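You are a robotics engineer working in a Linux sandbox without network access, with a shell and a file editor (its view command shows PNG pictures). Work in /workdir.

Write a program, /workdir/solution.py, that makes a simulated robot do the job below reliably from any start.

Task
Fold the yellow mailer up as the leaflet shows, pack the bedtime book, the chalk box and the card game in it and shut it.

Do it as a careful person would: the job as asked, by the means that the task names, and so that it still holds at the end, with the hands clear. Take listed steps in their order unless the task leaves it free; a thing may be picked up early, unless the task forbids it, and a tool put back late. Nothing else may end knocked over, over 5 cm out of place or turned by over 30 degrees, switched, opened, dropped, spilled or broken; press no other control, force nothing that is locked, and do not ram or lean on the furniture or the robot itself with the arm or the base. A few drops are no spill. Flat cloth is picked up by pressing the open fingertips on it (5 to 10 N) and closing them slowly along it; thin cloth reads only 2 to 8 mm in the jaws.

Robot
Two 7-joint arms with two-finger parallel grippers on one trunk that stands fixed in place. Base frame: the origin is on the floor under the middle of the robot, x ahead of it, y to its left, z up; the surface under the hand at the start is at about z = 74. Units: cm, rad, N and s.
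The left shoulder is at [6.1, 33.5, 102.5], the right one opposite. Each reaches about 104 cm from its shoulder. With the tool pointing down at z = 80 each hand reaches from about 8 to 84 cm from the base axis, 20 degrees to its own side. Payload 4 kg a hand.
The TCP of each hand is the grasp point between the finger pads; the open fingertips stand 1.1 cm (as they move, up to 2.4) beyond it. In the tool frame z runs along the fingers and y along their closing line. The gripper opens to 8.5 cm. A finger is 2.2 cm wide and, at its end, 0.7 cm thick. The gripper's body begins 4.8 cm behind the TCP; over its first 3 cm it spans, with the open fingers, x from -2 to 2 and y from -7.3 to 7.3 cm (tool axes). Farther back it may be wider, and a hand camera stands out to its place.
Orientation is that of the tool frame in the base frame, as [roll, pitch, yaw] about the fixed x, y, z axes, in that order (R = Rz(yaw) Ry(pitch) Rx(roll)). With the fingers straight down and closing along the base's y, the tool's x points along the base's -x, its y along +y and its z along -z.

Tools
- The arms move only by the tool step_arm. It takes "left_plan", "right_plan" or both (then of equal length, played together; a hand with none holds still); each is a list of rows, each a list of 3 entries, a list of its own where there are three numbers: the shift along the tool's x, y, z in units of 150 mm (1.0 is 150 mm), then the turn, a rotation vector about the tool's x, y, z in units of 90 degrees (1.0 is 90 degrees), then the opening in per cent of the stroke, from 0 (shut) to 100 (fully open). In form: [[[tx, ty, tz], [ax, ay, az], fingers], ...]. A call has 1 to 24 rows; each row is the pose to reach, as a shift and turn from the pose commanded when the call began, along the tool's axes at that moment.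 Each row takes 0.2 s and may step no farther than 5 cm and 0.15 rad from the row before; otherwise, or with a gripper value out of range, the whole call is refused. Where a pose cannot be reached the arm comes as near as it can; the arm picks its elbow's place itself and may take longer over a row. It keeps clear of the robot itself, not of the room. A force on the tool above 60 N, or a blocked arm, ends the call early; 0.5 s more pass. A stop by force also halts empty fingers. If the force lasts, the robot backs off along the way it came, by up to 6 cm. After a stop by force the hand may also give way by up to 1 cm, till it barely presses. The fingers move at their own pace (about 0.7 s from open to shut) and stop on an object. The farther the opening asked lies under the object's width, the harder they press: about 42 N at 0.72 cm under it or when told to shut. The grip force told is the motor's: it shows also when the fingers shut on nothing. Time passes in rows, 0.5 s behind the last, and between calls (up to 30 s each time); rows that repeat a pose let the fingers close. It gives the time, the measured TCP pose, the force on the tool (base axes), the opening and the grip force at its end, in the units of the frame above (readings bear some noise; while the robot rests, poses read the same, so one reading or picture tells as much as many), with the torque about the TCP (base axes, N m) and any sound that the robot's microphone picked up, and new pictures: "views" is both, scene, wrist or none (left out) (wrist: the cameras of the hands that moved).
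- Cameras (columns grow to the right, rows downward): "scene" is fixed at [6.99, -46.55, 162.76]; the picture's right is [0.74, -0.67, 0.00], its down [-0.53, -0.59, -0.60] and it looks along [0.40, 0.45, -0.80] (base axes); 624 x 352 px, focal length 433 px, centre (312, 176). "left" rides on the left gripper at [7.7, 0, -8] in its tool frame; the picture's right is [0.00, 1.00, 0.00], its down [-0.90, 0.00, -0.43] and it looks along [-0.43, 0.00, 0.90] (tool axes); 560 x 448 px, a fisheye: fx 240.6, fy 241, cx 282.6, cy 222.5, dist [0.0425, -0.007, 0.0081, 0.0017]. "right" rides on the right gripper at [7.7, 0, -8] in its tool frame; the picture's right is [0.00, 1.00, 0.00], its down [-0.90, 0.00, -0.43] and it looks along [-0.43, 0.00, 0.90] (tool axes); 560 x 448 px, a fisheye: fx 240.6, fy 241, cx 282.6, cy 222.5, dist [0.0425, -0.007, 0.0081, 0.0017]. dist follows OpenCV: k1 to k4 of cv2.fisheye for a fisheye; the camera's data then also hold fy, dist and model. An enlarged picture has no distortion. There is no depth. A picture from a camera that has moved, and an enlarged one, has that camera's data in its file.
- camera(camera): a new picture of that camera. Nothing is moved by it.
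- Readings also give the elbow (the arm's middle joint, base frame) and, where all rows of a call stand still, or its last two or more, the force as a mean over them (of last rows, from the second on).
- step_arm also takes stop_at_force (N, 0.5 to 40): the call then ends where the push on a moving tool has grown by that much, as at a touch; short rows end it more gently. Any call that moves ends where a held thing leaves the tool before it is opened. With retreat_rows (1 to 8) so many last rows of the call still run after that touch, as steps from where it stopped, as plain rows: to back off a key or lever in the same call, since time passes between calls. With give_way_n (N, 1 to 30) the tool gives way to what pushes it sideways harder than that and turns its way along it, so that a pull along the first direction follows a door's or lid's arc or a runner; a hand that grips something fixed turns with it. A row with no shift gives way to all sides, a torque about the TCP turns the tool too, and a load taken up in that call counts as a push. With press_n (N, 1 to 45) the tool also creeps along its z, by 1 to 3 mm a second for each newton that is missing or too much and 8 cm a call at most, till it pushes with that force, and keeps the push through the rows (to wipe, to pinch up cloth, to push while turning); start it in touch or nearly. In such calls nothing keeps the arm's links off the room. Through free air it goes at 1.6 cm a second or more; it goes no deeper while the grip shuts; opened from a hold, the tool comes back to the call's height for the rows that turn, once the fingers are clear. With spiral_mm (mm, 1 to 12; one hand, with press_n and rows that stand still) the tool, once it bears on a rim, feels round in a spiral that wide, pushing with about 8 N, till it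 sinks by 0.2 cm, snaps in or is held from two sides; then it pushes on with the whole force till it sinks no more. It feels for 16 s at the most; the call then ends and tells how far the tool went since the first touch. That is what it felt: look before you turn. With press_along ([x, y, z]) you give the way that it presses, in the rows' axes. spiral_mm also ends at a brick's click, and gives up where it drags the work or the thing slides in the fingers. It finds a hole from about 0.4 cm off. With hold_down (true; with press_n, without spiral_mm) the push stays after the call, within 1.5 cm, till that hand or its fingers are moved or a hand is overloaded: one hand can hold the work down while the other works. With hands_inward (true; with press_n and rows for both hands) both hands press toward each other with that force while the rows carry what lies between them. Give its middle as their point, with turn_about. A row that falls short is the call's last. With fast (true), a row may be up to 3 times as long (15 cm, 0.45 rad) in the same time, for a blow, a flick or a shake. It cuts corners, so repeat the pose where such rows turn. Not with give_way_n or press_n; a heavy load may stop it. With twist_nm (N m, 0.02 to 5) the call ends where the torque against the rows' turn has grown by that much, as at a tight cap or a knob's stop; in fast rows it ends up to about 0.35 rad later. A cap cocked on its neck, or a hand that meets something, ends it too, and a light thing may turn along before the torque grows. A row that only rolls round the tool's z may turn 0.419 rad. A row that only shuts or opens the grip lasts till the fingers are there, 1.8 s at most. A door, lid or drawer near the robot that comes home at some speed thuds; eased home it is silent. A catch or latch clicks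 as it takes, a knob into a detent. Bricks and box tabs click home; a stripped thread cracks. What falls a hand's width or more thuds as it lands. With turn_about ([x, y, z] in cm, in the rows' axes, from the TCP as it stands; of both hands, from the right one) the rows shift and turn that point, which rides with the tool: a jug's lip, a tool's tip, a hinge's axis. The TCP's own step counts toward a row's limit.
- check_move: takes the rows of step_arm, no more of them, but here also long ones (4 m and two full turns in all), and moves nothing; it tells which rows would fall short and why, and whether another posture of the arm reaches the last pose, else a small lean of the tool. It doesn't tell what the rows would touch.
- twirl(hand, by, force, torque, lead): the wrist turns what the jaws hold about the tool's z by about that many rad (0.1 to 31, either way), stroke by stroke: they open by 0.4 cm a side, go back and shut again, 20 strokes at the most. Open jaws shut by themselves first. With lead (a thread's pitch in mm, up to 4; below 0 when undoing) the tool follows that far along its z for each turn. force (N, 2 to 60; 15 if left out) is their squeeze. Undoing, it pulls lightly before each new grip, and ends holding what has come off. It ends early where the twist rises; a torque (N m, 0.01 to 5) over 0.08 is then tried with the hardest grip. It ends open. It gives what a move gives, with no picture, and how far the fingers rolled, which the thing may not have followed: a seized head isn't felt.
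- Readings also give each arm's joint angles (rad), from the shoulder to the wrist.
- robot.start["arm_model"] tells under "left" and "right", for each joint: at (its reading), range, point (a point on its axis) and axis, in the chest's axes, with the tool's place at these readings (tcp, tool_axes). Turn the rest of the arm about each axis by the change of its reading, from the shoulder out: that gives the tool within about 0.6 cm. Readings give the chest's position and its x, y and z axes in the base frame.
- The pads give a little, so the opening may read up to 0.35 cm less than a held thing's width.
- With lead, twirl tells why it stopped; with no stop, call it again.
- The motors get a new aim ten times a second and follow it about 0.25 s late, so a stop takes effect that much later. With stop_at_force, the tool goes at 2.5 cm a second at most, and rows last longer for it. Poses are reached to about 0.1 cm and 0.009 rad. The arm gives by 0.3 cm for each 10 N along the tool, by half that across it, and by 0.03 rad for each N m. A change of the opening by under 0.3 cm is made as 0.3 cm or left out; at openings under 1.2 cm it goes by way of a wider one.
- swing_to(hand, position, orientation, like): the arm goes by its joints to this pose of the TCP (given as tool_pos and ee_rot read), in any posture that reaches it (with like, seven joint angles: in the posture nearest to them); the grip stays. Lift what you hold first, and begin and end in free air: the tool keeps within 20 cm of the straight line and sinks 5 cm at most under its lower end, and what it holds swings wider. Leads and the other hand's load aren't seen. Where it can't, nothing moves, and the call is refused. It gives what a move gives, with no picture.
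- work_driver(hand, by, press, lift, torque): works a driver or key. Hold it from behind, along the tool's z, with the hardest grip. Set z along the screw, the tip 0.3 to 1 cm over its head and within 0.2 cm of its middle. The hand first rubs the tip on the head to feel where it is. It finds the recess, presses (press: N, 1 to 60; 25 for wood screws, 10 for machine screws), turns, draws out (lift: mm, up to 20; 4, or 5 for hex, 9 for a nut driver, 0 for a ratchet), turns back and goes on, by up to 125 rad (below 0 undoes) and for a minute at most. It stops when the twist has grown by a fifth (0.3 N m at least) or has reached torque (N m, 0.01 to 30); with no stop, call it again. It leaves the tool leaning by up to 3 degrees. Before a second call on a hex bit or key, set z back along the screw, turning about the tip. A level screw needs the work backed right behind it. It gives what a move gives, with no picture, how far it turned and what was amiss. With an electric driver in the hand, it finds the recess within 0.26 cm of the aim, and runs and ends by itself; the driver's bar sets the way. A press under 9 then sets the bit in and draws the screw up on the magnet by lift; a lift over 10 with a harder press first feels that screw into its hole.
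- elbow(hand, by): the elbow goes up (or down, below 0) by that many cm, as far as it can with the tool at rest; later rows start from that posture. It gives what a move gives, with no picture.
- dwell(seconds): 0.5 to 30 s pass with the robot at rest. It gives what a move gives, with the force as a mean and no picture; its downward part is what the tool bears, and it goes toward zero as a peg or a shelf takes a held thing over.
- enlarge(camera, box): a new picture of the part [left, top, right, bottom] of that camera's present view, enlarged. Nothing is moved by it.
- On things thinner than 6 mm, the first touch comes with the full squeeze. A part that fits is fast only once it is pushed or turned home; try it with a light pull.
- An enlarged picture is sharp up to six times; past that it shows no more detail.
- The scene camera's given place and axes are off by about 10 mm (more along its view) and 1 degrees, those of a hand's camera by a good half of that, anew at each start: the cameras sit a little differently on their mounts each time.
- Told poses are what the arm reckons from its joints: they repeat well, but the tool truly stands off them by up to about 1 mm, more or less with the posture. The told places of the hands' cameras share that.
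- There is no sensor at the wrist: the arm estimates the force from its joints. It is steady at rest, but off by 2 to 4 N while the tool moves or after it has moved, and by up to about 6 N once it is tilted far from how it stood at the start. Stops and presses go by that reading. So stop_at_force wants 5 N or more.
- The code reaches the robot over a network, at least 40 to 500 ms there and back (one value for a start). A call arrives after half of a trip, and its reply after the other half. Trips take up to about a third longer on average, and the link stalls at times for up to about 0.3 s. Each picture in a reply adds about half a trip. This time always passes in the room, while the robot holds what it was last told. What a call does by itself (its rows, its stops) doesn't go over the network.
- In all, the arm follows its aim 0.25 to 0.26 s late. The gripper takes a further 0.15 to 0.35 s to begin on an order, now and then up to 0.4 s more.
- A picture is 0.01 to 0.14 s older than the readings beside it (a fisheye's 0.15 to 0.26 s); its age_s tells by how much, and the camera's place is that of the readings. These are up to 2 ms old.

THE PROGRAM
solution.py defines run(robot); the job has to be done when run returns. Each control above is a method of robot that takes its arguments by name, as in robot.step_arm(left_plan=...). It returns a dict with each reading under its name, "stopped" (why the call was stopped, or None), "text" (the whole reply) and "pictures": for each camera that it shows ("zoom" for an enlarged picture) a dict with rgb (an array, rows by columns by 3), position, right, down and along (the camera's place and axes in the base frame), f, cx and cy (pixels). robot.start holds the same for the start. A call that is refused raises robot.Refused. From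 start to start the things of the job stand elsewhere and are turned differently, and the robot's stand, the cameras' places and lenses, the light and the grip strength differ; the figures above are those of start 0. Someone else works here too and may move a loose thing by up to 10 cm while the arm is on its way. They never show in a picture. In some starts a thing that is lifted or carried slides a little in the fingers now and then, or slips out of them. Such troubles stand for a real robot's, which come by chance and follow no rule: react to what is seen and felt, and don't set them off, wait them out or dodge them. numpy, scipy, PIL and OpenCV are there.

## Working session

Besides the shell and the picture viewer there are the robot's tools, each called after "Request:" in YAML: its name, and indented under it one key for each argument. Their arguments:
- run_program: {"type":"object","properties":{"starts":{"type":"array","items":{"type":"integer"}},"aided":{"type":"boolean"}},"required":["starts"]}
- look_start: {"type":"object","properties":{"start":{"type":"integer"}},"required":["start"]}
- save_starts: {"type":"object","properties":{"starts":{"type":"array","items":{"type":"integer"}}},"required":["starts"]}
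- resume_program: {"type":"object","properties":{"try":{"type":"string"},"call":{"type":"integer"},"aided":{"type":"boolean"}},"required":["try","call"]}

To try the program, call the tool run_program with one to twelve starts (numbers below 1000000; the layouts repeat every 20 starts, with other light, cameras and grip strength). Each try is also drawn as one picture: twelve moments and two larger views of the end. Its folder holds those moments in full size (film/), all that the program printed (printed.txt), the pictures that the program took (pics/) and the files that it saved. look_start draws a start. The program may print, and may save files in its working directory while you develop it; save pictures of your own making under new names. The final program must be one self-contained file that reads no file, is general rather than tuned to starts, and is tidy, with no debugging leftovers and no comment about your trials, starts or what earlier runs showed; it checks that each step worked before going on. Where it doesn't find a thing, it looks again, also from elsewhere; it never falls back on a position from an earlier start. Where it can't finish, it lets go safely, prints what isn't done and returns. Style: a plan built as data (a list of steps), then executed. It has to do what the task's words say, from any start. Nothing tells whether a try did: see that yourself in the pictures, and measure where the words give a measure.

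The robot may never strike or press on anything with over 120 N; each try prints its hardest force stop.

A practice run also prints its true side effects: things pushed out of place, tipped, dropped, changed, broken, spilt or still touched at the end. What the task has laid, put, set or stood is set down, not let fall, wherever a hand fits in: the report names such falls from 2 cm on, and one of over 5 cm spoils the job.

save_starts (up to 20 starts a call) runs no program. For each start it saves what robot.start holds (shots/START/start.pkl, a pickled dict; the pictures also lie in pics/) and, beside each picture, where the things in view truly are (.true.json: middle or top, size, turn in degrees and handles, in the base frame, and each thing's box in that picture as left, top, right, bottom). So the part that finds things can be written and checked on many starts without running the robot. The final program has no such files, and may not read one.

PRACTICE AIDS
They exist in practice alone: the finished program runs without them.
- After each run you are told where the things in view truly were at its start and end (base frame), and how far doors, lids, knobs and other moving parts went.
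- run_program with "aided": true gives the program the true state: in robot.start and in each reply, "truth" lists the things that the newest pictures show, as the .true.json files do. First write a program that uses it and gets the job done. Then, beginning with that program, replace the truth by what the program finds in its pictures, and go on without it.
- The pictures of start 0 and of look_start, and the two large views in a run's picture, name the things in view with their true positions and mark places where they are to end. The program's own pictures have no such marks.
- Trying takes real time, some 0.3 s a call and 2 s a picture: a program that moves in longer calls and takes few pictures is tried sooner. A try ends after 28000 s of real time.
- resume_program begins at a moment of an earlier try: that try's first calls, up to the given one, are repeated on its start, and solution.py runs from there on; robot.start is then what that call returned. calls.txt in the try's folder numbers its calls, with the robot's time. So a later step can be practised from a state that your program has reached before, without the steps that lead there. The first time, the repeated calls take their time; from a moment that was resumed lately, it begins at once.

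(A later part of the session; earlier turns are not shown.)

View /workdir/pics/a.png

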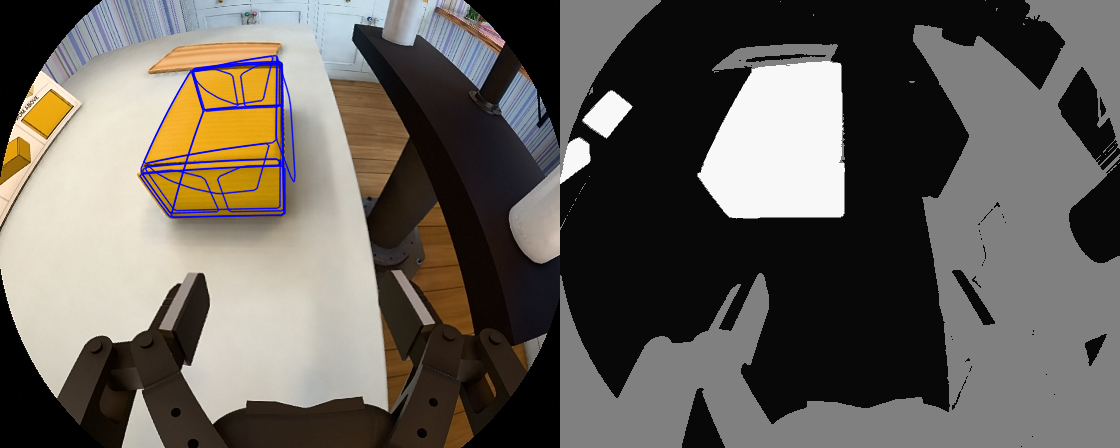

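```bash
cd /workdir && wc -l src/*.py && cat src/p6*.py
```

```text
   85 src/dev.py
  172 src/p1_core.py
  121 src/p2_model.py
  339 src/p3_eyes.py
  205 src/p4_job.py
  202 src/p5_fold.py
  197 src/p6_pack.py
   77 src/p7_close.py
   86 src/p8_plan.py
 1484 total


# ---------------------------------------------------------------- packing

BOTH_REACH = vec(47.5, 20.5, TABLE)  # where both hands can pack and shut the mailer
LOOKOUTS = [(54, -22, 100), (45, -30, 180), (54, -38, 100), (48, -5, 180)]  # x, y and the camera's heading
STACK_U = 0.4  # the gifts lie a little behind the middle, clear of the tuck flap
OVER_WALL = 10.5


def slide(job, goal):
    """Bring the mailer, held by its front wall, square to the robot at this place."""
    side = job.holding[1]
    at, back = job.arms.aim[side], job.box.rot.T
    way = Way(goal + back @ (at.pos - job.box.origin), back @ at.rot, at.gap, 0.6)
    job.box = Mailer(goal, 0, job.box.angles)
    job.arms.go(side, way)
    job.park(-side)


def by_box(job, place, gap, step=4.0):
    """The right hand turned as it has to be to fit into the mailer."""
    return downward(RIGHT, job.box.at(*place), job.box.yaw + 180, gap, step)


def beside(job):
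    return by_box(job, (0, -20, OVER_WALL + 2), OPEN)


def sight(job, gift, near, radius, rise=0.0):
    """Take a picture and find a gift in it. After a mishap it may lie with its plain back up."""
    view = job.view(RIGHT)
    spot = find_gift(view, gift, near, radius, rise)
    if job.attempt:
        back = find_gift(view, gift._replace(marks=()), near, radius, rise)
        spot = best_of([spot, back._replace(match=back.match - 0.12)])
    return spot, view


def in_mailer(job, spot):
    u, v, _ = job.box.local(spot.middle)
    return abs(u) < 6 and -9 < v < 15


def seek(job, gift):
    """Look for a gift on the table, from one place after another."""
    spots = []
    for x, y, heading in np.roll(LOOKOUTS, job.attempt, 0):
        job.arms.go(RIGHT, downward(RIGHT, vec(x, y, TABLE + 28), heading, OPEN))
        spots.append(sight(job, gift, vec(x, y, TABLE + 2), 32)[0])
        if spots[-1].match > GOOD_MATCH:
            break
    if best_of(spots).match < FAIR_MATCH or in_mailer(job, best_of(spots)):
        raise Failed(f"the {gift.name} is not to be seen on the table")
    return best_of(spots)


def over(spot, height, gap, step=4.0):
    """The jaws square to a gift, with their tips this high above its top."""
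    heading = 15 + (spot.heading - 15) % 180
    return downward(RIGHT, spot.middle + 0.5 * vec(cos(heading), sin(heading), 0) + height * UP, heading, gap, step)


def close_in(job, gift, spot):
    """Come down over a gift, seeing it anew at each stage, till it lies where it was last seen."""
    job.arms.go(RIGHT, over(spot, 10.5, OPEN))
    spot = best_of([spot._replace(match=FAIR_MATCH), sight(job, gift, spot.middle, 13)[0]])
    for _ in range(4):
        job.arms.go(RIGHT, over(spot, 3, OPEN), stop_at_force=14)
        before = spot
        spot, view = sight(job, gift, vec(*spot.middle[:2], TABLE + 2), 12, 2.0 if job.attempt > 1 else 0.5)
        if spot.match < FAIR_MATCH:
            break
        if np.linalg.norm(spot.middle - before.middle) < 0.8 and max(spot.match, before.match) > GOOD_MATCH:
            return spot, view
    raise Failed(f"the {gift.name} is not where it was")


def room_wanted(gift, spot, view):
    """How a gift has to be shifted so that a finger fits between it and its neighbours."""
    axes, shift = turn(UP, spot.heading), 0.0
    for other in GIFTS[GIFTS.index(gift) + 1:]:
        seen = find_gift(view, other, spot.middle, 11)
        along, across, _ = ((face(other, seen) - spot.middle) @ axes).T
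        beside = across[(abs(along) < 2) & (abs(across) < gift.size[1] / 2 + 2.1)]
        if seen.match > GOOD_MATCH and beside.size:
            shift -= np.sign(beside.mean()) * (gift.size[1] / 2 + 3.2 - abs(beside).min())
    return shift * axes[:, 1]


def drag(job, on_top, shift):
    """Slide a gift along with the shut fingers pressed lightly on its top."""
    arms, above = job.arms, shifted(on_top, 4.5 * UP)
    arms.go(RIGHT, backed_off(above, 7), above)
    arms.move({RIGHT: [shifted(on_top, -2.5 * UP, 0.3)]}, stop_at_force=6)
    arms.bear_down(RIGHT, 10)
    arms.go(RIGHT, shifted(arms.aim[RIGHT], shift, 0.6))
    arms.go(RIGHT, shifted(arms.aim[RIGHT], 12 * UP, 2.0))


def face(gift, spot):
    return level_grid(spot.middle, spot.heading, gift.size, 0.2).reshape(-1, 3)


def pick_up(job, gift):
    """Find a gift, make room for the fingers if need be, and grip it by its long sides."""
    arms, width = job.arms, gift.size[1]
    spot = seek(job, gift)
    too_near = job.box.local(spot.middle)[1] + 22
    if too_near > 4:
        shift = job.box.along(0, -too_near, 0)
        drag(job, tip_way(spot.middle + 0.7 * UP, job.axes((0, -0.85, 1), (0, 1, 0)), 0), shift)
        spot = spot._replace(middle=spot.middle + shift)
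    spot, view = close_in(job, gift, spot)
    shift = room_wanted(gift, spot, view)
    if shift.any():
        drag(job, over(spot, 0, 0), shift)
        spot, view = close_in(job, gift, spot._replace(middle=spot.middle + shift))
    gripping = over(spot, 0.4 - THICK, width - 0.35, 0.5)
    around = gripping._replace(gap=width + 2)
    arms.go(RIGHT, shifted(around, 3 * UP, 1.0))
    arms.go(RIGHT, around, stop_at_force=14)
    arms.go(RIGHT, gripping)
    if not holds(job, gift):
        raise Failed(f"the jaws have not got the {gift.name}")


def holds(job, gift):
    return abs(job.arms.gap(RIGHT) - gift.size[1]) < 0.22


def raised(way):
    return shifted(way, (TABLE + OVER_WALL + 2 - way.pos[2]) * UP, 3.0)


def lay_down(job, lying, before):
    """Take the held gift by that way, lower it till it rests near this pose, let go and rise."""
    arms = job.arms
    arms.go(RIGHT, before, raised(lying), shifted(lying, 2 * UP, 2.0), carrying=True)
    arms.move({RIGHT: [shifted(lying, -0.5 * UP, 0.25)]}, carrying=True, stop_at_force=8)
    arms.jaws(RIGHT, lying.gap + 1.85)
    arms.go(RIGHT, raised(arms.aim[RIGHT]))


def put_in(job, gift):
    """See how the gift sits in the jaws, take it over the wall and lay it on the base or the gifts before it."""
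    arms, taken, halt = job.arms, job.arms.aim[RIGHT], (0, -26, 4.5)
    try:
        arms.go(RIGHT, shifted(taken, 3.6 * UP, 1.5), by_box(job, halt, taken.gap, 3.0), carrying=True)
        held, _ = sight(job, gift, job.box.at(*halt) + 1.2 * UP, 3, 0.6)
        ahead = np.clip(job.box.local(held.middle)[0], 0, 3) if held.match > GOOD_MATCH else 0.5
        job.has_moved()
        lying = by_box(job, (STACK_U - ahead, 0, CARD + GIFTS.index(gift) * THICK + 0.4), taken.gap)
        lay_down(job, lying, by_box(job, (0, -18, OVER_WALL), taken.gap, 3.0))
    except Failed:
        if holds(job, gift):
            lay_down(job, taken, raised(arms.aim[RIGHT]))
        raise


def look_in(job, gift, *before):
    """Go along these ways and look into the mailer. Returns the gift's spot, if it is in there."""
    job.arms.go(RIGHT, *before, by_box(job, (0, 0, OVER_WALL), OPEN))
    top = job.box.at(STACK_U, 0, CARD + (GIFTS.index(gift) + 1) * THICK)
    spot, view = sight(job, gift, top, 7, 3.5 if job.attempt else 0.8)
    job.park(RIGHT, beside(job))
    if spot.match > GOOD_MATCH and in_mailer(job, spot):
        return spot
    inside = level_grid(top, job.box.yaw, (11, 18), 0.5)  # of a gift that leans, only the colour tells
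    coloured = inside[sample(view.tints(gift.colour)[0], view.pixels(inside)) > 0.5]
    return Spot(0, coloured.mean(0), job.box.yaw) if len(coloured) > 30 else None


def clear_flaps(job, gift, spot):
    """Draw a packed gift toward the middle for as long as it lies where the tuck flap or a wing has to go."""
    for _ in range(4):
        if not spot:
            raise Failed(f"the {gift.name} is not to be seen in the mailer")
        u, v, z = job.box.local(face(gift, spot))
        if u.min() > -5.1 and abs(v).max() < 8.2:
            return
        job.hold((by_wall, LEFT))
        job.arms.go(RIGHT, beside(job))
        drag(job, by_box(job, (-0.5, np.clip(v.mean(), -5, 0), z.mean()), 0),
             job.box.along(max(-4 - u.min(), 0), -np.sign(v.mean()) * max(abs(v).max() - 7, 0), 0))
        job.park(RIGHT, beside(job))
        job.hold(None)
        spot = look_in(job, gift, beside(job))


def pack(job, gift):
    spot = job.attempt and look_in(job, gift, beside(job))  # it may have slipped into the mailer
    if not spot:
        pick_up(job, gift)
        put_in(job, gift)
        spot = look_in(job, gift)
    clear_flaps(job, gift, spot)
```

```bash
cd /workdir && cat src/p1*.py && cat x_free.py && cat rs && cat build.sh
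```

```text
"""Fold the yellow mailer as its leaflet shows, pack the three gifts and shut it."""
import re
from collections import namedtuple
from contextlib import suppress
from functools import cached_property
from itertools import product

import cv2
import numpy as np
from scipy.optimize import least_squares
from scipy.spatial.transform import Rotation

HANDS = {1: "left", -1: "right"}  # a side is +1 (left) or -1 (right)
LEFT, RIGHT = 1, -1
OPEN = 8.5
UP = np.array([0.0, 0.0, 1.0])


class Failed(Exception):
    """A step did not come out as it should."""


# ---------------------------------------------------------------- geometry

def vec(*values):
    return np.array(values, float)


def unit(v):
    return np.asarray(v, float) / np.linalg.norm(v)


def cos(degrees):
    return np.cos(np.radians(degrees))


def sin(degrees):
    return np.sin(np.radians(degrees))


def turn(axis, degrees):
    return cv2.Rodrigues(unit(axis) * np.radians(degrees))[0]


def tool_axes(wrist, camera):
    """Orientation of a hand whose wrist and camera lie in these directions from its fingers."""
    z = -unit(wrist)
    x = unit(camera - z * (z @ camera))
    return np.column_stack([x, np.cross(z, x), z])


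def tip_reach(gap):
    """How far the fingertips stand beyond the TCP: they swing on links as the jaws open."""
    return np.sqrt(5.715 ** 2 - (gap / 2 - 0.55) ** 2) - 3.27


# ---------------------------------------------------------------- arms

Way = namedtuple("Way", "pos rot gap step")  # a TCP pose, the jaws' gap, cm per row to get there
STIFFNESS = 30.0  # N for each cm that the arm gives
ELBOW_OUT = [-0.3, 0.5, -1.0, 1.45, 0.45, 1.4, 2.45]  # the posture, of either arm, that all moves start from


def tip_way(point, rot, gap, step=4.0, finger=None):
    """Put the fingertips' middle at a point, or the pad of the finger that lies toward `finger`."""
    side = 0.0 if finger is None else np.sign(rot[:, 1] @ finger)
    return Way(point - rot @ vec(0, side * gap / 2, tip_reach(gap)), rot, gap, step)


class Arms:
    """Moves the hands through waypoints and keeps their latest readings."""

    def __init__(self, robot):
        self.robot = robot
        self.last = robot.start
        self.aim = {side: self.measured(side, min(self.gap(side), OPEN)) for side in HANDS}
        self.clicks = 0

    def note(self, reply):
        self.last = reply
        self.clicks += sum(line.count("click") for line in re.findall(r"heard:.*", reply["text"]))

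    def read(self, side, name):
        return np.array(self.last[f"{HANDS[side]}_{name}"], float)

    def gap(self, side):
        return float(self.read(side, "finger_gap"))

    def measured(self, side, gap):
        rot = Rotation.from_euler("xyz", self.read(side, "ee_rot")).as_matrix()
        return Way(self.read(side, "tool_pos"), rot, gap, 4.0)

    def resync(self, side):
        """Put the aim of a hand that rests in free air right, if it has drifted from the readings."""
        aim = self.aim[side]
        true = self.measured(side, aim.gap)
        if np.linalg.norm(true.pos - aim.pos) > 0.2 or abs(true.rot - aim.rot).max() > 0.012:
            self.aim[side] = true

    def rows(self, side, ways):
        rows, at = [], self.aim[side]
        for way in ways:
            twist = Rotation.from_matrix(at.rot.T @ way.rot).as_rotvec()
            count = max(1, int(np.ceil(np.linalg.norm(way.pos - at.pos) / way.step - 1e-6)),
                        int(np.ceil(np.linalg.norm(twist) / 0.14)))
            for share in np.arange(1, count + 1) / count:
                rows.append(way._replace(pos=at.pos + share * (way.pos - at.pos),
                                         rot=at.rot @ Rotation.from_rotvec(share * twist).as_matrix()))
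            at = way
        return rows

    def play(self, plans, options):
        """One call of step_arm with these rows for each side."""
        call = dict(options)
        for side, rows in plans.items():
            at = self.aim[side]
            call[f"{HANDS[side]}_plan"] = [
                [(at.rot.T @ (row.pos - at.pos) / 15).tolist(),
                 (Rotation.from_matrix(at.rot.T @ row.rot).as_rotvec() / (np.pi / 2)).tolist(),
                 float(np.clip(100 * row.gap / OPEN, 0, 100))] for row in rows]
        self.note(self.robot.step_arm(**call))
        self.aim.update({side: rows[-1] for side, rows in plans.items()})
        short = [side for side, hand in HANDS.items()
                 if self.last["stopped"] or f"{hand} hand out of reach" in self.last["text"]]
        for side in short:
            self.aim[side] = self.measured(side, self.aim[side].gap)
        return not short

    def move(self, paths, carrying=False, **options):
        """Play {side: waypoints} together. Returns False if the robot stopped short.

        The robot also stops when a flap that the fingers merely touched leaves them;
        unless something is being carried, the path then goes on from that row."""
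        while any(paths.values()):
            paths = {side: self.rows(side, ways) for side, ways in paths.items() if ways}
            done = min(24, max(len(rows) for rows in paths.values()))
            idle = {side: [way] for side, way in self.aim.items() if side not in paths}
            if not self.play({side: (rows + [rows[-1]] * 24)[:done] for side, rows in paths.items()}, options):
                let_go = re.search(r"row (\d+).*left the tool", self.last["stopped"] or "")
                if carrying or not let_go:
                    return False
                if idle:
                    self.play(idle, {})
                done = int(let_go.group(1)) - 1
            paths = {side: rows[done:] for side, rows in paths.items()}
        return True

    def go(self, side, *ways, **options):
        self.together({side: ways}, **options)

    def together(self, paths, **options):
        if not self.move(paths, **options):
            raise Failed(self.last["stopped"] or "a pose was out of reach")

    def swing(self, side, way):
        orientation = Rotation.from_matrix(way.rot).as_euler("xyz").tolist()
        self.note(self.robot.swing_to(hand=HANDS[side], position=way.pos.tolist(), orientation=orientation,
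                                      like=ELBOW_OUT))
        self.aim[side] = way._replace(gap=self.aim[side].gap)
        self.resync(side)

    def bear_down(self, side, force):
        """Lower a hand that rests on something till it presses about this hard."""
        for _ in range(3):
            at, depth = self.aim[side], (force - self.read(side, "force")[2]) / STIFFNESS
            self.go(side, at._replace(pos=at.pos - np.clip(depth, 0, 0.4) * UP, step=0.15))

    def jaws(self, side, gap):
        self.go(side, self.aim[side]._replace(gap=gap))

    def wait(self, seconds):
        self.note(self.robot.dwell(seconds=seconds))
PLAN[11]=PLAN[11]._replace(holding=None)
#!/bin/sh
# rs RUN STEP LAST [extra.py] : build solution.py that resumes RUN at STEP; prints the call number
S=$(grep "^($2," runs/$1/states.txt | head -1)
{ [ -n "$4" ] && cat $4; echo "STATE=$S"; echo "def run(robot): resume(robot,STATE,$3)"; } > /tmp/extra.py
./build.sh /tmp/extra.py; echo "$S" | cut -d, -f2
#!/bin/sh
cat src/p[1-8]*.py src/dev.py $1 > solution.py; python3 -c "compile(open('solution.py').read(),'s','exec')"
```

```bash
cd /workdir && cat src/p2*.py src/p3*.py
```

```text
# ---------------------------------------------------------------- the mailer

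# The mailer's frame: origin under the middle of its base, u toward the lid, v to the left, z up.
# A panel hangs on its parent by a crease through `hinge` and lies flat in the direction `out`.
Panel = namedtuple("Panel", "parent hinge out outline")
CARD = 0.3
TABLE = 74.0


def mirrored(half):
    return half + [(u, -v) for u, v in reversed(half)]


def blank():
    panels = {
        "base": Panel(None, (0, 0), (1, 0), mirrored([(-6.15, 9.83), (6.15, 9.83)])),
        "front": Panel("base", (-6.15, 0), (-1, 0), mirrored([(-13.45, 9.5), (-6.15, 9.5)])),
        "back": Panel("base", (6.15, 0), (1, 0), mirrored([(6.15, 9.5), (13.45, 9.5)])),
        "lid": Panel("back", (13.45, 0), (1, 0), mirrored([(13.45, 8.7), (25.39, 8.7)])),
        "tuck": Panel("lid", (25.39, 0), (1, 0),
                      mirrored([(25.39, 8.25), (30.3, 8.25), (31.6, 7.75), (32.15, 6.4)])),
    }
    ear = [(6.45, 9.5), (6.45, 15.13), (11.9, 15.13), (13.15, 12.7), (13.15, 9.5)]
    wing = [(13.75, 8.7), (13.95, 10.2), (14.7, 11.8), (16.3, 13.55), (18.5, 15.05), (22.5, 15.05),
            (24.9, 8.7)]
    for side, hand in HANDS.items():
        for name, parent, hinge, outline in [
            ("front ear", "front", (-6.15, 9.5), [(-u, v) for u, v in ear]),
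            ("back ear", "back", (6.15, 9.5), ear),
            ("wing", "lid", (13.45, 8.7), wing),
            ("outer", "base", (0, 9.83), [(-6.25, 9.83), (-6.25, 17.12), (6.25, 17.12), (6.25, 9.83)]),
            ("top", f"{hand} outer", (0, 17.12), [(-5.9, 17.12), (-5.9, 17.82), (5.9, 17.82), (5.9, 17.12)]),
            ("inner", f"{hand} top", (0, 17.82), [(-5.9, 17.82), (-5.75, 24.95), (5.75, 24.95), (5.9, 17.82)]),
        ]:
            panels[f"{hand} {name}"] = Panel(parent, (hinge[0], side * hinge[1]), (0, side),
                                             [(u, side * v) for u, v in outline])
    return panels


PANELS = blank()


class Crease(namedtuple("Crease", "point out up")):
    """A crease in the room: its flap points along `out` when flat and along `up` at 90 degrees."""

    def toward(self, angle):
        return self.out * cos(angle) + self.up * sin(angle)

    def at(self, angle, radius, behind=0.0):
        """A point of the flap at this angle, or `behind` its outer face."""
        return self.point + self.toward(angle) * radius + self.toward(angle - 90) * behind

    def moved(self, shift):
        return self._replace(point=self.point + shift)


class Mailer:
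    """Where the mailer lies and how far each crease is folded (degrees)."""

    def __init__(self, origin, yaw, angles=()):
        self.origin, self.yaw = np.array(origin, float), yaw
        self.angles = dict.fromkeys(PANELS, 0.0)
        self.angles.update(angles)

    @property
    def rot(self):
        return turn(UP, self.yaw)

    def along(self, u, v, z):
        return self.rot @ vec(u, v, z)

    def at(self, u, v, z):
        return self.origin + self.along(u, v, z)

    def local(self, points):
        return ((points - self.origin) @ self.rot).T

    def folded(self, angles):
        return Mailer(self.origin, self.yaw, {**self.angles, **angles})

    def changed(self, change, creases=()):
        """Shifted in x and y, turned, and folded further at these creases, by the values in `change`."""
        angles = {name: self.angles[name] + by for name, by in zip(creases, change[3:])}
        return Mailer(self.origin + vec(*change[:2], 0), self.yaw + change[2], {**self.angles, **angles})

    def frames(self):
        """For each panel, the rotation and shift that take its flat points (u, v, 0) into the room."""
        frames = {"base": (self.rot, self.origin + UP * CARD / 2)}
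        for name, panel in PANELS.items():
            if panel.parent:
                rot, shift = frames[panel.parent]
                fold = turn((panel.out[1], -panel.out[0], 0), self.angles[name])
                hinge = vec(*panel.hinge, 0)
                frames[name] = (rot @ fold, shift + rot @ (hinge - fold @ hinge))
        return frames

    def crease(self, name):
        panel = PANELS[name]
        rot, shift = self.frames()[panel.parent]
        return Crease(rot @ vec(*panel.hinge, 0) + shift, rot @ vec(*panel.out, 0), rot[:, 2])


# ---------------------------------------------------------------- the gifts

# A gift's cover has one colour, with paler marks on it: a field, the picture in that, and the title.
Gift = namedtuple("Gift", "name size colour marks")
Colour = namedtuple("Colour", "hue spread least_saturation")
Mark = namedtuple("Mark", "middle size corner_radius paleness")
BOOK = Gift("bedtime book", (7.85, 5.55), Colour(292, 58, 0.02), (
    Mark((0.92, 0), (4.9, 3.9), 1.95, 1), Mark((0.9, -0.4), (2.2, 1.3), 0.6, -0.5),
    Mark((-2.75, 0), (0.7, 4.6), 0, 0.4)))
CHALK = Gift("chalk box", (9.2, 4.8), Colour(175, 35, 0.03), (
    Mark((0, -0.91), (8.26, 2.42), 0.5, 1), Mark((0, -0.91), (7.5, 1.8), 0, -0.3),
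    Mark((0, 1.3), (6.6, 1.2), 0, 0.3)))
CARDS = Gift("card game", (8.8, 5.6), Colour(20, 28, 0.36), (
    Mark((0, -1.05), (7.84, 2.76), 0.5, 1), Mark((1.3, -1.1), (4.4, 1.5), 0, -0.5),
    Mark((0, 1.6), (7.4, 1.0), 0, 0.3)))
GIFTS = (BOOK, CHALK, CARDS)
THICK = 1.6


# ---------------------------------------------------------------- seeing

WELL_SEEN, CLEARLY_SEEN = 0.7, 0.88  # the agreement at which the mailer counts as found, and ends the search
FAIR_MATCH, GOOD_MATCH = 0.45, 0.6  # the likeness at which a gift is worth a closer look, and counts as found


def sample(image, pixels):
    """The image's values at these pixels (any shape, ending in 2); 0 outside it."""
    grid = pixels.reshape(-1, pixels.shape[-2], 2).astype(np.float32)
    return cv2.remap(image, grid, None, cv2.INTER_LINEAR).reshape(pixels.shape[:-1] + image.shape[2:])


class View:
    """A hand camera's picture. `mount` corrects the camera's told place: a shift, then a turn."""

    def __init__(self, picture, mount):
        self.picture, self.mount = picture, mount
        self.told = np.column_stack([picture[axis] for axis in ("right", "down", "along")])
        rgb = cv2.GaussianBlur(np.asarray(picture["rgb"], np.float32), (0, 0), 0.7)
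        light = rgb.max(2)
        grey = (light - rgb.min(2) < 0.3 * light) & (light > 30)
        white = np.median(rgb[grey & (light >= np.percentile(light[grey], 60))], 0)
        self.rgb = rgb / white
        light = self.rgb.max(2)
        self.chroma = self.rgb[..., :2].min(2) - self.rgb[..., 2]
        yellowness = self.chroma / (light + 0.05)
        vivid = yellowness[(yellowness > 0.33) & (light > 0.5)]
        share = np.interp(light, (0.85, 1.05), (0.72, 0.45))  # bright light bleaches the card
        least = np.maximum(share * (np.median(vivid) if vivid.size else 0.6), 0.31)
        yellow = (yellowness > least) & (light > 0.12)
        other = (yellowness < 0.65 * least) & (light > 0.4)  # what is dark may be a hand that hides the card
        self.yellow = np.float32(yellow) - other

    @cached_property
    def edges(self):
        """For each pixel, the direction of the edge there (at twice its angle) times its clearness, 0 to 1."""
        shade = np.log(self.rgb[..., 1] + 0.05)
        x, y = cv2.Scharr(shade, -1, 1, 0, scale=1 / 32), cv2.Scharr(shade, -1, 0, 1, scale=1 / 32)
        tensor = cv2.GaussianBlur(np.dstack([x * x - y * y, 2 * x * y, x * x + y * y]), (0, 0), 0.8)
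        return tensor[..., :2] / (tensor[..., 2:] + 0.06 ** 2)

    @cached_property
    def bare(self):
        """1 on the white table and the card, -1 on other things, 0 where it is too dark to tell."""
        light = self.rgb.max(2)
        white = (self.rgb.min(2) > 0.78 * light) & (light > 0.4)
        return np.float32(np.where(white | (self.yellow > 0), 1, np.where(light > 0.3, -1, 0)))

    def tints(self, colour):
        """How clearly each pixel has this colour, 0 to 1, and how pale it is."""
        hue, saturation, light = cv2.split(cv2.cvtColor(self.rgb, cv2.COLOR_RGB2HSV))
        strength = (1 - abs(hue - colour.hue) / colour.spread) * saturation * np.minimum(light / 0.75, 1)
        return np.clip((strength - colour.least_saturation) / 0.15, 0, 1), -np.log(saturation + 0.1)

    def edge_match(self, pixels, normals):
        """How clearly an edge with each of these normals runs through each of these pixels."""
        x, y = normals[..., 0], normals[..., 1]
        return (sample(self.edges, pixels) * np.stack([x * x - y * y, 2 * x * y], -1)).sum(-1)

    def pose(self):
        return self.picture["position"] + self.told @ self.mount[:3], self.told @ cv2.Rodrigues(self.mount[3:])[0]

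    def pixels(self, points):
        lens, (origin, axes) = self.picture, self.pose()
        seen = (points - origin) @ axes
        radius = np.hypot(seen[..., 0], seen[..., 1]) + 1e-9
        angle = np.minimum(np.arctan2(radius, seen[..., 2]), 1.7)
        bent = angle * np.polyval([*lens["dist"][::-1], 1], angle ** 2)
        focal, centre = vec(lens["f"], lens["fy"]), vec(lens["cx"], lens["cy"]) - 0.5
        return seen[..., :2] * (bent / radius)[..., None] * focal + centre


def edge_points():
    """Points along the edges of all panels: each one's panel, flat place and outward direction."""
    points = []
    for index, panel in enumerate(PANELS.values()):
        corners = np.array([(u, v, 0) for u, v in panel.outline])
        following = np.roll(corners, -1, 0)
        sense = np.sign(np.cross(corners, following)[:, 2].sum())
        for a, b in zip(corners, following):
            count, outward = int(np.ceil(np.linalg.norm(b - a) / 0.6)), sense * np.cross(unit(b - a), UP)
            points += [(index, a + (b - a) * (k + 0.5) / count, outward) for k in range(count)]
    return map(np.array, zip(*points))


EDGE_PANEL, EDGE_FLAT, EDGE_OUTWARD = edge_points()
EDGE_SPLITS = np.flatnonzero(np.diff(EDGE_PANEL)) + 1


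def edge_pixels(frames, view, beyond=0.0):
    """Where a view shows the edge points, or points that many cm beyond them."""
    rot, shift = (np.array(part)[EDGE_PANEL] for part in zip(*frames.values()))
    return view.pixels(np.einsum("nij,nj->ni", rot, EDGE_FLAT + beyond * EDGE_OUTWARD) + shift)


def edge_normals(pixels):
    ahead = np.vstack([np.roll(p, -1, 0) - np.roll(p, 1, 0) for p in np.split(pixels, EDGE_SPLITS)])
    return ahead[:, ::-1] * (1, -1) / (np.linalg.norm(ahead, axis=1)[:, None] + 1e-9)


def silhouette(pixels, view):
    mask = np.zeros(view.yellow.shape, np.uint8)
    for polygon in np.split(np.int32(pixels * 16), EDGE_SPLITS):
        cv2.fillPoly(mask, [polygon], 1, shift=4)
    return mask


def overlap(box, views):
    """The yellow under the mailer's silhouette, less the other colours there, in square cm."""
    frames, total = box.frames(), 0.0
    for view in views:
        mask = silhouette(edge_pixels(frames, view), view)
        pixel_size = (view.picture["position"][2] - TABLE) / view.picture["f"]
        total += cv2.mean(view.yellow, mask)[0] * cv2.countNonZero(mask) * pixel_size ** 2
    return total


Rim = namedtuple("Rim", "shown found normals pixels")


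def find_rim(box, view, reach):
    """For the edge points on the silhouette, the place within `reach` pixels where the yellow ends."""
    frames = box.frames()
    pixels = edge_pixels(frames, view)
    normals = edge_normals(pixels)
    normals *= np.sign((normals * (edge_pixels(frames, view, 0.1) - pixels)).sum(1))[:, None]
    steps = np.arange(-reach, reach + 0.1, 0.5)

    def across(image, offsets):
        return sample(image, pixels[:, None] + np.reshape(offsets, (-1, 1)) * normals[:, None])

    free = across(np.float32(silhouette(pixels, view)), (2, 3.5, 5)).max(1) < 0.3
    drop = across(view.chroma, steps - 1) - across(view.chroma, steps + 1)
    ends = (across(view.yellow, steps - 2) > 0.5) & (across(view.yellow, steps + 2.5) < 0.5)
    best = np.argmax(drop * ends * (1 - 0.4 * abs(steps) / reach), 1)[:, None]
    peak = np.maximum(drop - 0.6 * np.take_along_axis(drop, best, 1), 0) * (abs(steps - steps[best]) < 1.6)
    offsets = (peak * steps).sum(1) / (peak.sum(1) + 1e-9)
    found = free & ((drop * ends).max(1) > 0.06)
    shown = free & (abs(across(view.yellow, (-3, 3))).min(1) > 0.5)
    return Rim(shown, found, normals[found], (pixels + offsets[:, None] * normals)[found])


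def rim_errors(box, views, rims):
    frames = box.frames()
    return np.concatenate([((edge_pixels(frames, view)[rim.found] - rim.pixels) * rim.normals).sum(1)
                           for view, rim in zip(views, rims)])


def agreement(box, views):
    """The share of the silhouette in sight along which the yellow ends within two pixels."""
    rims = [find_rim(box, view, 2) for view in views]
    return sum((rim.found & rim.shown).sum() for rim in rims) / (sum(rim.shown.sum() for rim in rims) + 10)


def climb(score, steps, rounds):
    """Look for the changes that give the highest score, one at a time, in ever smaller steps."""
    change = np.zeros(len(steps))
    best = score(change)
    for scale in rounds:
        for step in np.vstack([np.diag(steps), -np.diag(steps)]) * scale:
            while (tried := score(change + step)) > best:
                change, best = change + step, tried
    return change


def place_roughly(guess, views):
    """Slide and turn a guess onto the yellow."""
    best = climb(lambda change: overlap(guess.changed(change), views), vec(1, 1, 4), (3, 2, 1, 1, 0.5, 0.25))
    return guess.changed(best)


def fold_roughly(guess, views, creases):
    """Fold a guess that lies nearly right onto the yellow, at those of these creases that move much of it."""
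    creases = [name for name in creases if not name.endswith(("ear", "wing"))]

    def changed(change):
        return guess.changed(np.roll(change, 3), creases)

    def score(change):
        return overlap(changed(change), views) - 0.15 * abs(change[:-3]).sum()

    return changed(climb(score, vec(*[6] * len(creases), 0.5, 0.5, 2), (2, 1, 1, 0.5, 0.5, 0.25, 0.25)))


def fit_rim(guess, views, creases=(), mounts=()):
    """Fit the mailer's place, these creases and these camera mounts to the rim of the yellow."""
    count = 3 + len(creases)
    spread = np.array([30, 30, 90] + [6] * len(creases) + [0.5, 0.5, 0.5, 0.01, 0.01, 0.01] * len(mounts))
    change = np.zeros(len(spread))

    def changed(change):
        for mount, value in zip(mounts, (change * spread)[count:].reshape(-1, 6)):
            mount[:] = value
        return guess.changed(change * spread, creases)

    for reach in (14, 7, 4, 2.5) if mounts else (7, 4, 2.5):
        rims = [find_rim(changed(change), view, reach) for view in views]
        change = least_squares(lambda change: np.r_[rim_errors(changed(change), views, rims), change], change,
                               loss="cauchy", f_scale=reach / 4, x_scale="jac", max_nfev=8).x
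    return changed(change)


def flap_angle(box, view, name):
    """The fold of a flap that shows only against other card, from its edges."""
    panel = PANELS[name]
    free = (EDGE_PANEL == list(PANELS).index(name)) & ((EDGE_FLAT[:, :2] - panel.hinge) @ panel.out > 1.5)

    def match(angle):
        pixels = edge_pixels(box.folded({name: angle}).frames(), view)
        faintness = 1.8 if angle > 65 else 1  # against card, an edge shows less than against the table
        return faintness * np.maximum(view.edge_match(pixels[free], edge_normals(pixels)[free]), 0).mean()

    return max(range(-40, 125), key=match)


def loose_creases(box, moving):
    """The creases that show in the silhouette and may stand otherwise than this."""
    angles = box.angles
    loose = {name for name in PANELS if angles[name] or name in moving}
    if angles["back"]:
        loose |= {"lid", "tuck", "left wing", "right wing"}
    for hand in HANDS.values():
        loose -= {f"{hand} {flap}" for flap in ("front ear", "back ear", "wing") if angles[f"{hand} {flap}"] > 70}
        if angles[f"{hand} inner"] > 90:
            loose -= {"front", "back", f"{hand} outer", f"{hand} top", f"{hand} inner"}
    return sorted(loose)


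def track(box, folds, views):
    """Find the mailer near where it was, with these folds made in full, in part or not at all."""
    shapes = [box.folded({name: box.angles[name] + share * (angle - box.angles[name]) for name, angle in folds.items()})
              for share in ((1, 0.66, 0.33, 0) if folds else (1,))]
    creases = [loose_creases(shape, folds) for shape in shapes]

    def placed(shape, shifts):
        return max((place_roughly(shape.changed(shift), views) for shift in shifts),
                   key=lambda guess: overlap(guess, views), default=shape)

    best, seen = 0.0, None
    for shifts in ([], [(0, 0, 0)], list(product((-7, 7), (-7, 7), (-20, 20)))):
        rough = [fold_roughly(placed(shape, shifts), views, loose) for shape, loose in zip(shapes, creases)]
        likeliest = np.argmax([overlap(guess, views) - 2 * rank for rank, guess in enumerate(rough)])
        for rank in sorted({0, likeliest}):
            fit = fit_rim(rough[rank], views, creases[rank])
            if (share := agreement(fit, views)) > best:
                best, seen = share, fit
        if best > CLEARLY_SEEN:
            break
    if best < WELL_SEEN:
        raise Failed("the mailer is not to be seen in the shape it should have")
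    return seen


Spot = namedtuple("Spot", "match middle heading")


def level_grid(middle, heading, size, cell):
    """A level field of points, `cell` apart; its first axis runs along the heading."""
    u, v = np.meshgrid(*[(np.arange(n) - (n - 1) / 2) * cell for n in np.round(np.divide(size, cell))], indexing="ij")
    return middle + np.dstack([u, v, 0 * u]) @ turn(UP, heading).T


def search(view, layers, cell, middle, radius, headings):
    """For each heading, the place level with `middle` and within `radius` of it that is most like some patterns.

    `layers` pairs images of the view with their patterns."""
    def likeness(image, pattern, heading, count):
        grid = level_grid(middle, heading, cell * np.add(pattern.shape, count - 1), cell)
        grain = 0.15 * (-1) ** np.indices(grid.shape[:2]).sum(0)  # keeps faint likenesses from counting
        return cv2.matchTemplate(np.float32(sample(image, view.pixels(grid)) + grain), pattern, cv2.TM_CCOEFF_NORMED)

    spots = []
    for heading in headings:
        places = level_grid(middle, heading, [2 * radius + cell] * 2, cell)
        matches = np.mean([likeness(*layer, heading, len(places)) for layer in layers], 0)
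        spots.append(Spot(matches.max(), places.reshape(-1, 3)[matches.argmax()], heading))
    return spots


def best_of(spots):
    return max(spots, key=lambda spot: spot.match)


def find_blank(views):
    """Find the flat blank anywhere on the table, roughly."""
    pattern, middle = np.zeros((53, 57), np.float32), vec(9, 0)
    for panel in PANELS.values():
        cv2.fillPoly(pattern, [np.int32((panel.outline - middle + (26, 28))[:, ::-1] * 16)], 1, shift=4)
    spot = best_of(best_of(search(view, [(view.yellow, pattern)], 1.0, vec(55, 0, TABLE), 45, range(-180, 180, 8)))
                   for view in views)
    if spot.match < 0.5:
        raise Failed("the mailer is not to be seen")
    return place_roughly(Mailer(spot.middle - turn(UP, spot.heading) @ vec(*middle, 0), spot.heading), views)


def table_limits(views, box):
    """The x of the table's near edge, and the y up to which things stand to the right of the blank."""
    grid = level_grid(vec(50, 0, TABLE), 0, (80, 100), 0.5)
    x, y = grid[..., 0], grid[..., 1]
    bare = sum(sample(view.bare, view.pixels(grid)) for view in views)
    edge = x[np.argmax((bare > 0).mean(1) > 0.5), 0]
    things = cv2.morphologyEx(np.uint8(bare < 0), cv2.MORPH_OPEN, np.ones((5, 5))) > 0
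    return edge, y[things & (x > edge + 3) & (x < edge + 42) & (y < box.origin[1])].max(initial=-50)


def cover(gift, cell):
    """A gift seen from above: the pattern of its colour, with a margin round it, and that of its pale marks."""
    def drawn(marks, margin):
        points, pattern = level_grid(np.zeros(3), 0, np.add(gift.size, 2 * margin), cell)[..., :2], 0
        for middle, size, radius, value in marks:
            over = abs(points - middle) - np.divide(size, 2) + radius
            distance = np.linalg.norm(np.maximum(over, 0), axis=2) + np.minimum(over.max(2), 0) - radius
            pattern += value * np.clip(0.5 - distance / (1.5 * cell), 0, 1)
        return np.float32(pattern)

    plain = drawn([Mark((0, 0), gift.size, 0, 1)], 0.8)
    return [plain - drawn(gift.marks[:1], 0.8), drawn(gift.marks, 0)] if gift.marks else [plain]


def find_gift(view, gift, near, radius, rise=0.0):
    """The likeliest spot of a gift's top face within `radius` of a point. `rise`: how unsure its height is."""
    tints = view.tints(gift.colour)
    coarse, fine = (list(zip(tints, cover(gift, cell))) for cell in (0.35, 0.1))

    def refined(spot):
        ways = vec((1, 0, 0), (0, 1, 0), unit(view.pose()[0] - spot.middle))

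        def moved(change):
            middle = spot.middle + change[:3] @ ways
            tried = search(view, fine, 0.1, middle, 0, [spot.heading + change[3]])[0]
            return tried if abs(middle[2] - near[2]) <= rise + 0.01 else tried._replace(match=0)

        return moved(climb(lambda change: moved(change).match, vec(0.2, 0.2, 0.4, 3), (1, 1, 0.5, 0.5, 0.25)))

    spots = [spot for height in {-0.6 * rise, 0, 0.6 * rise}
             for spot in search(view, coarse, 0.35, near + height * UP, radius, range(0, 360, 8))]
    return best_of(map(refined, sorted(spots, key=lambda spot: spot.match)[-6:]))
```

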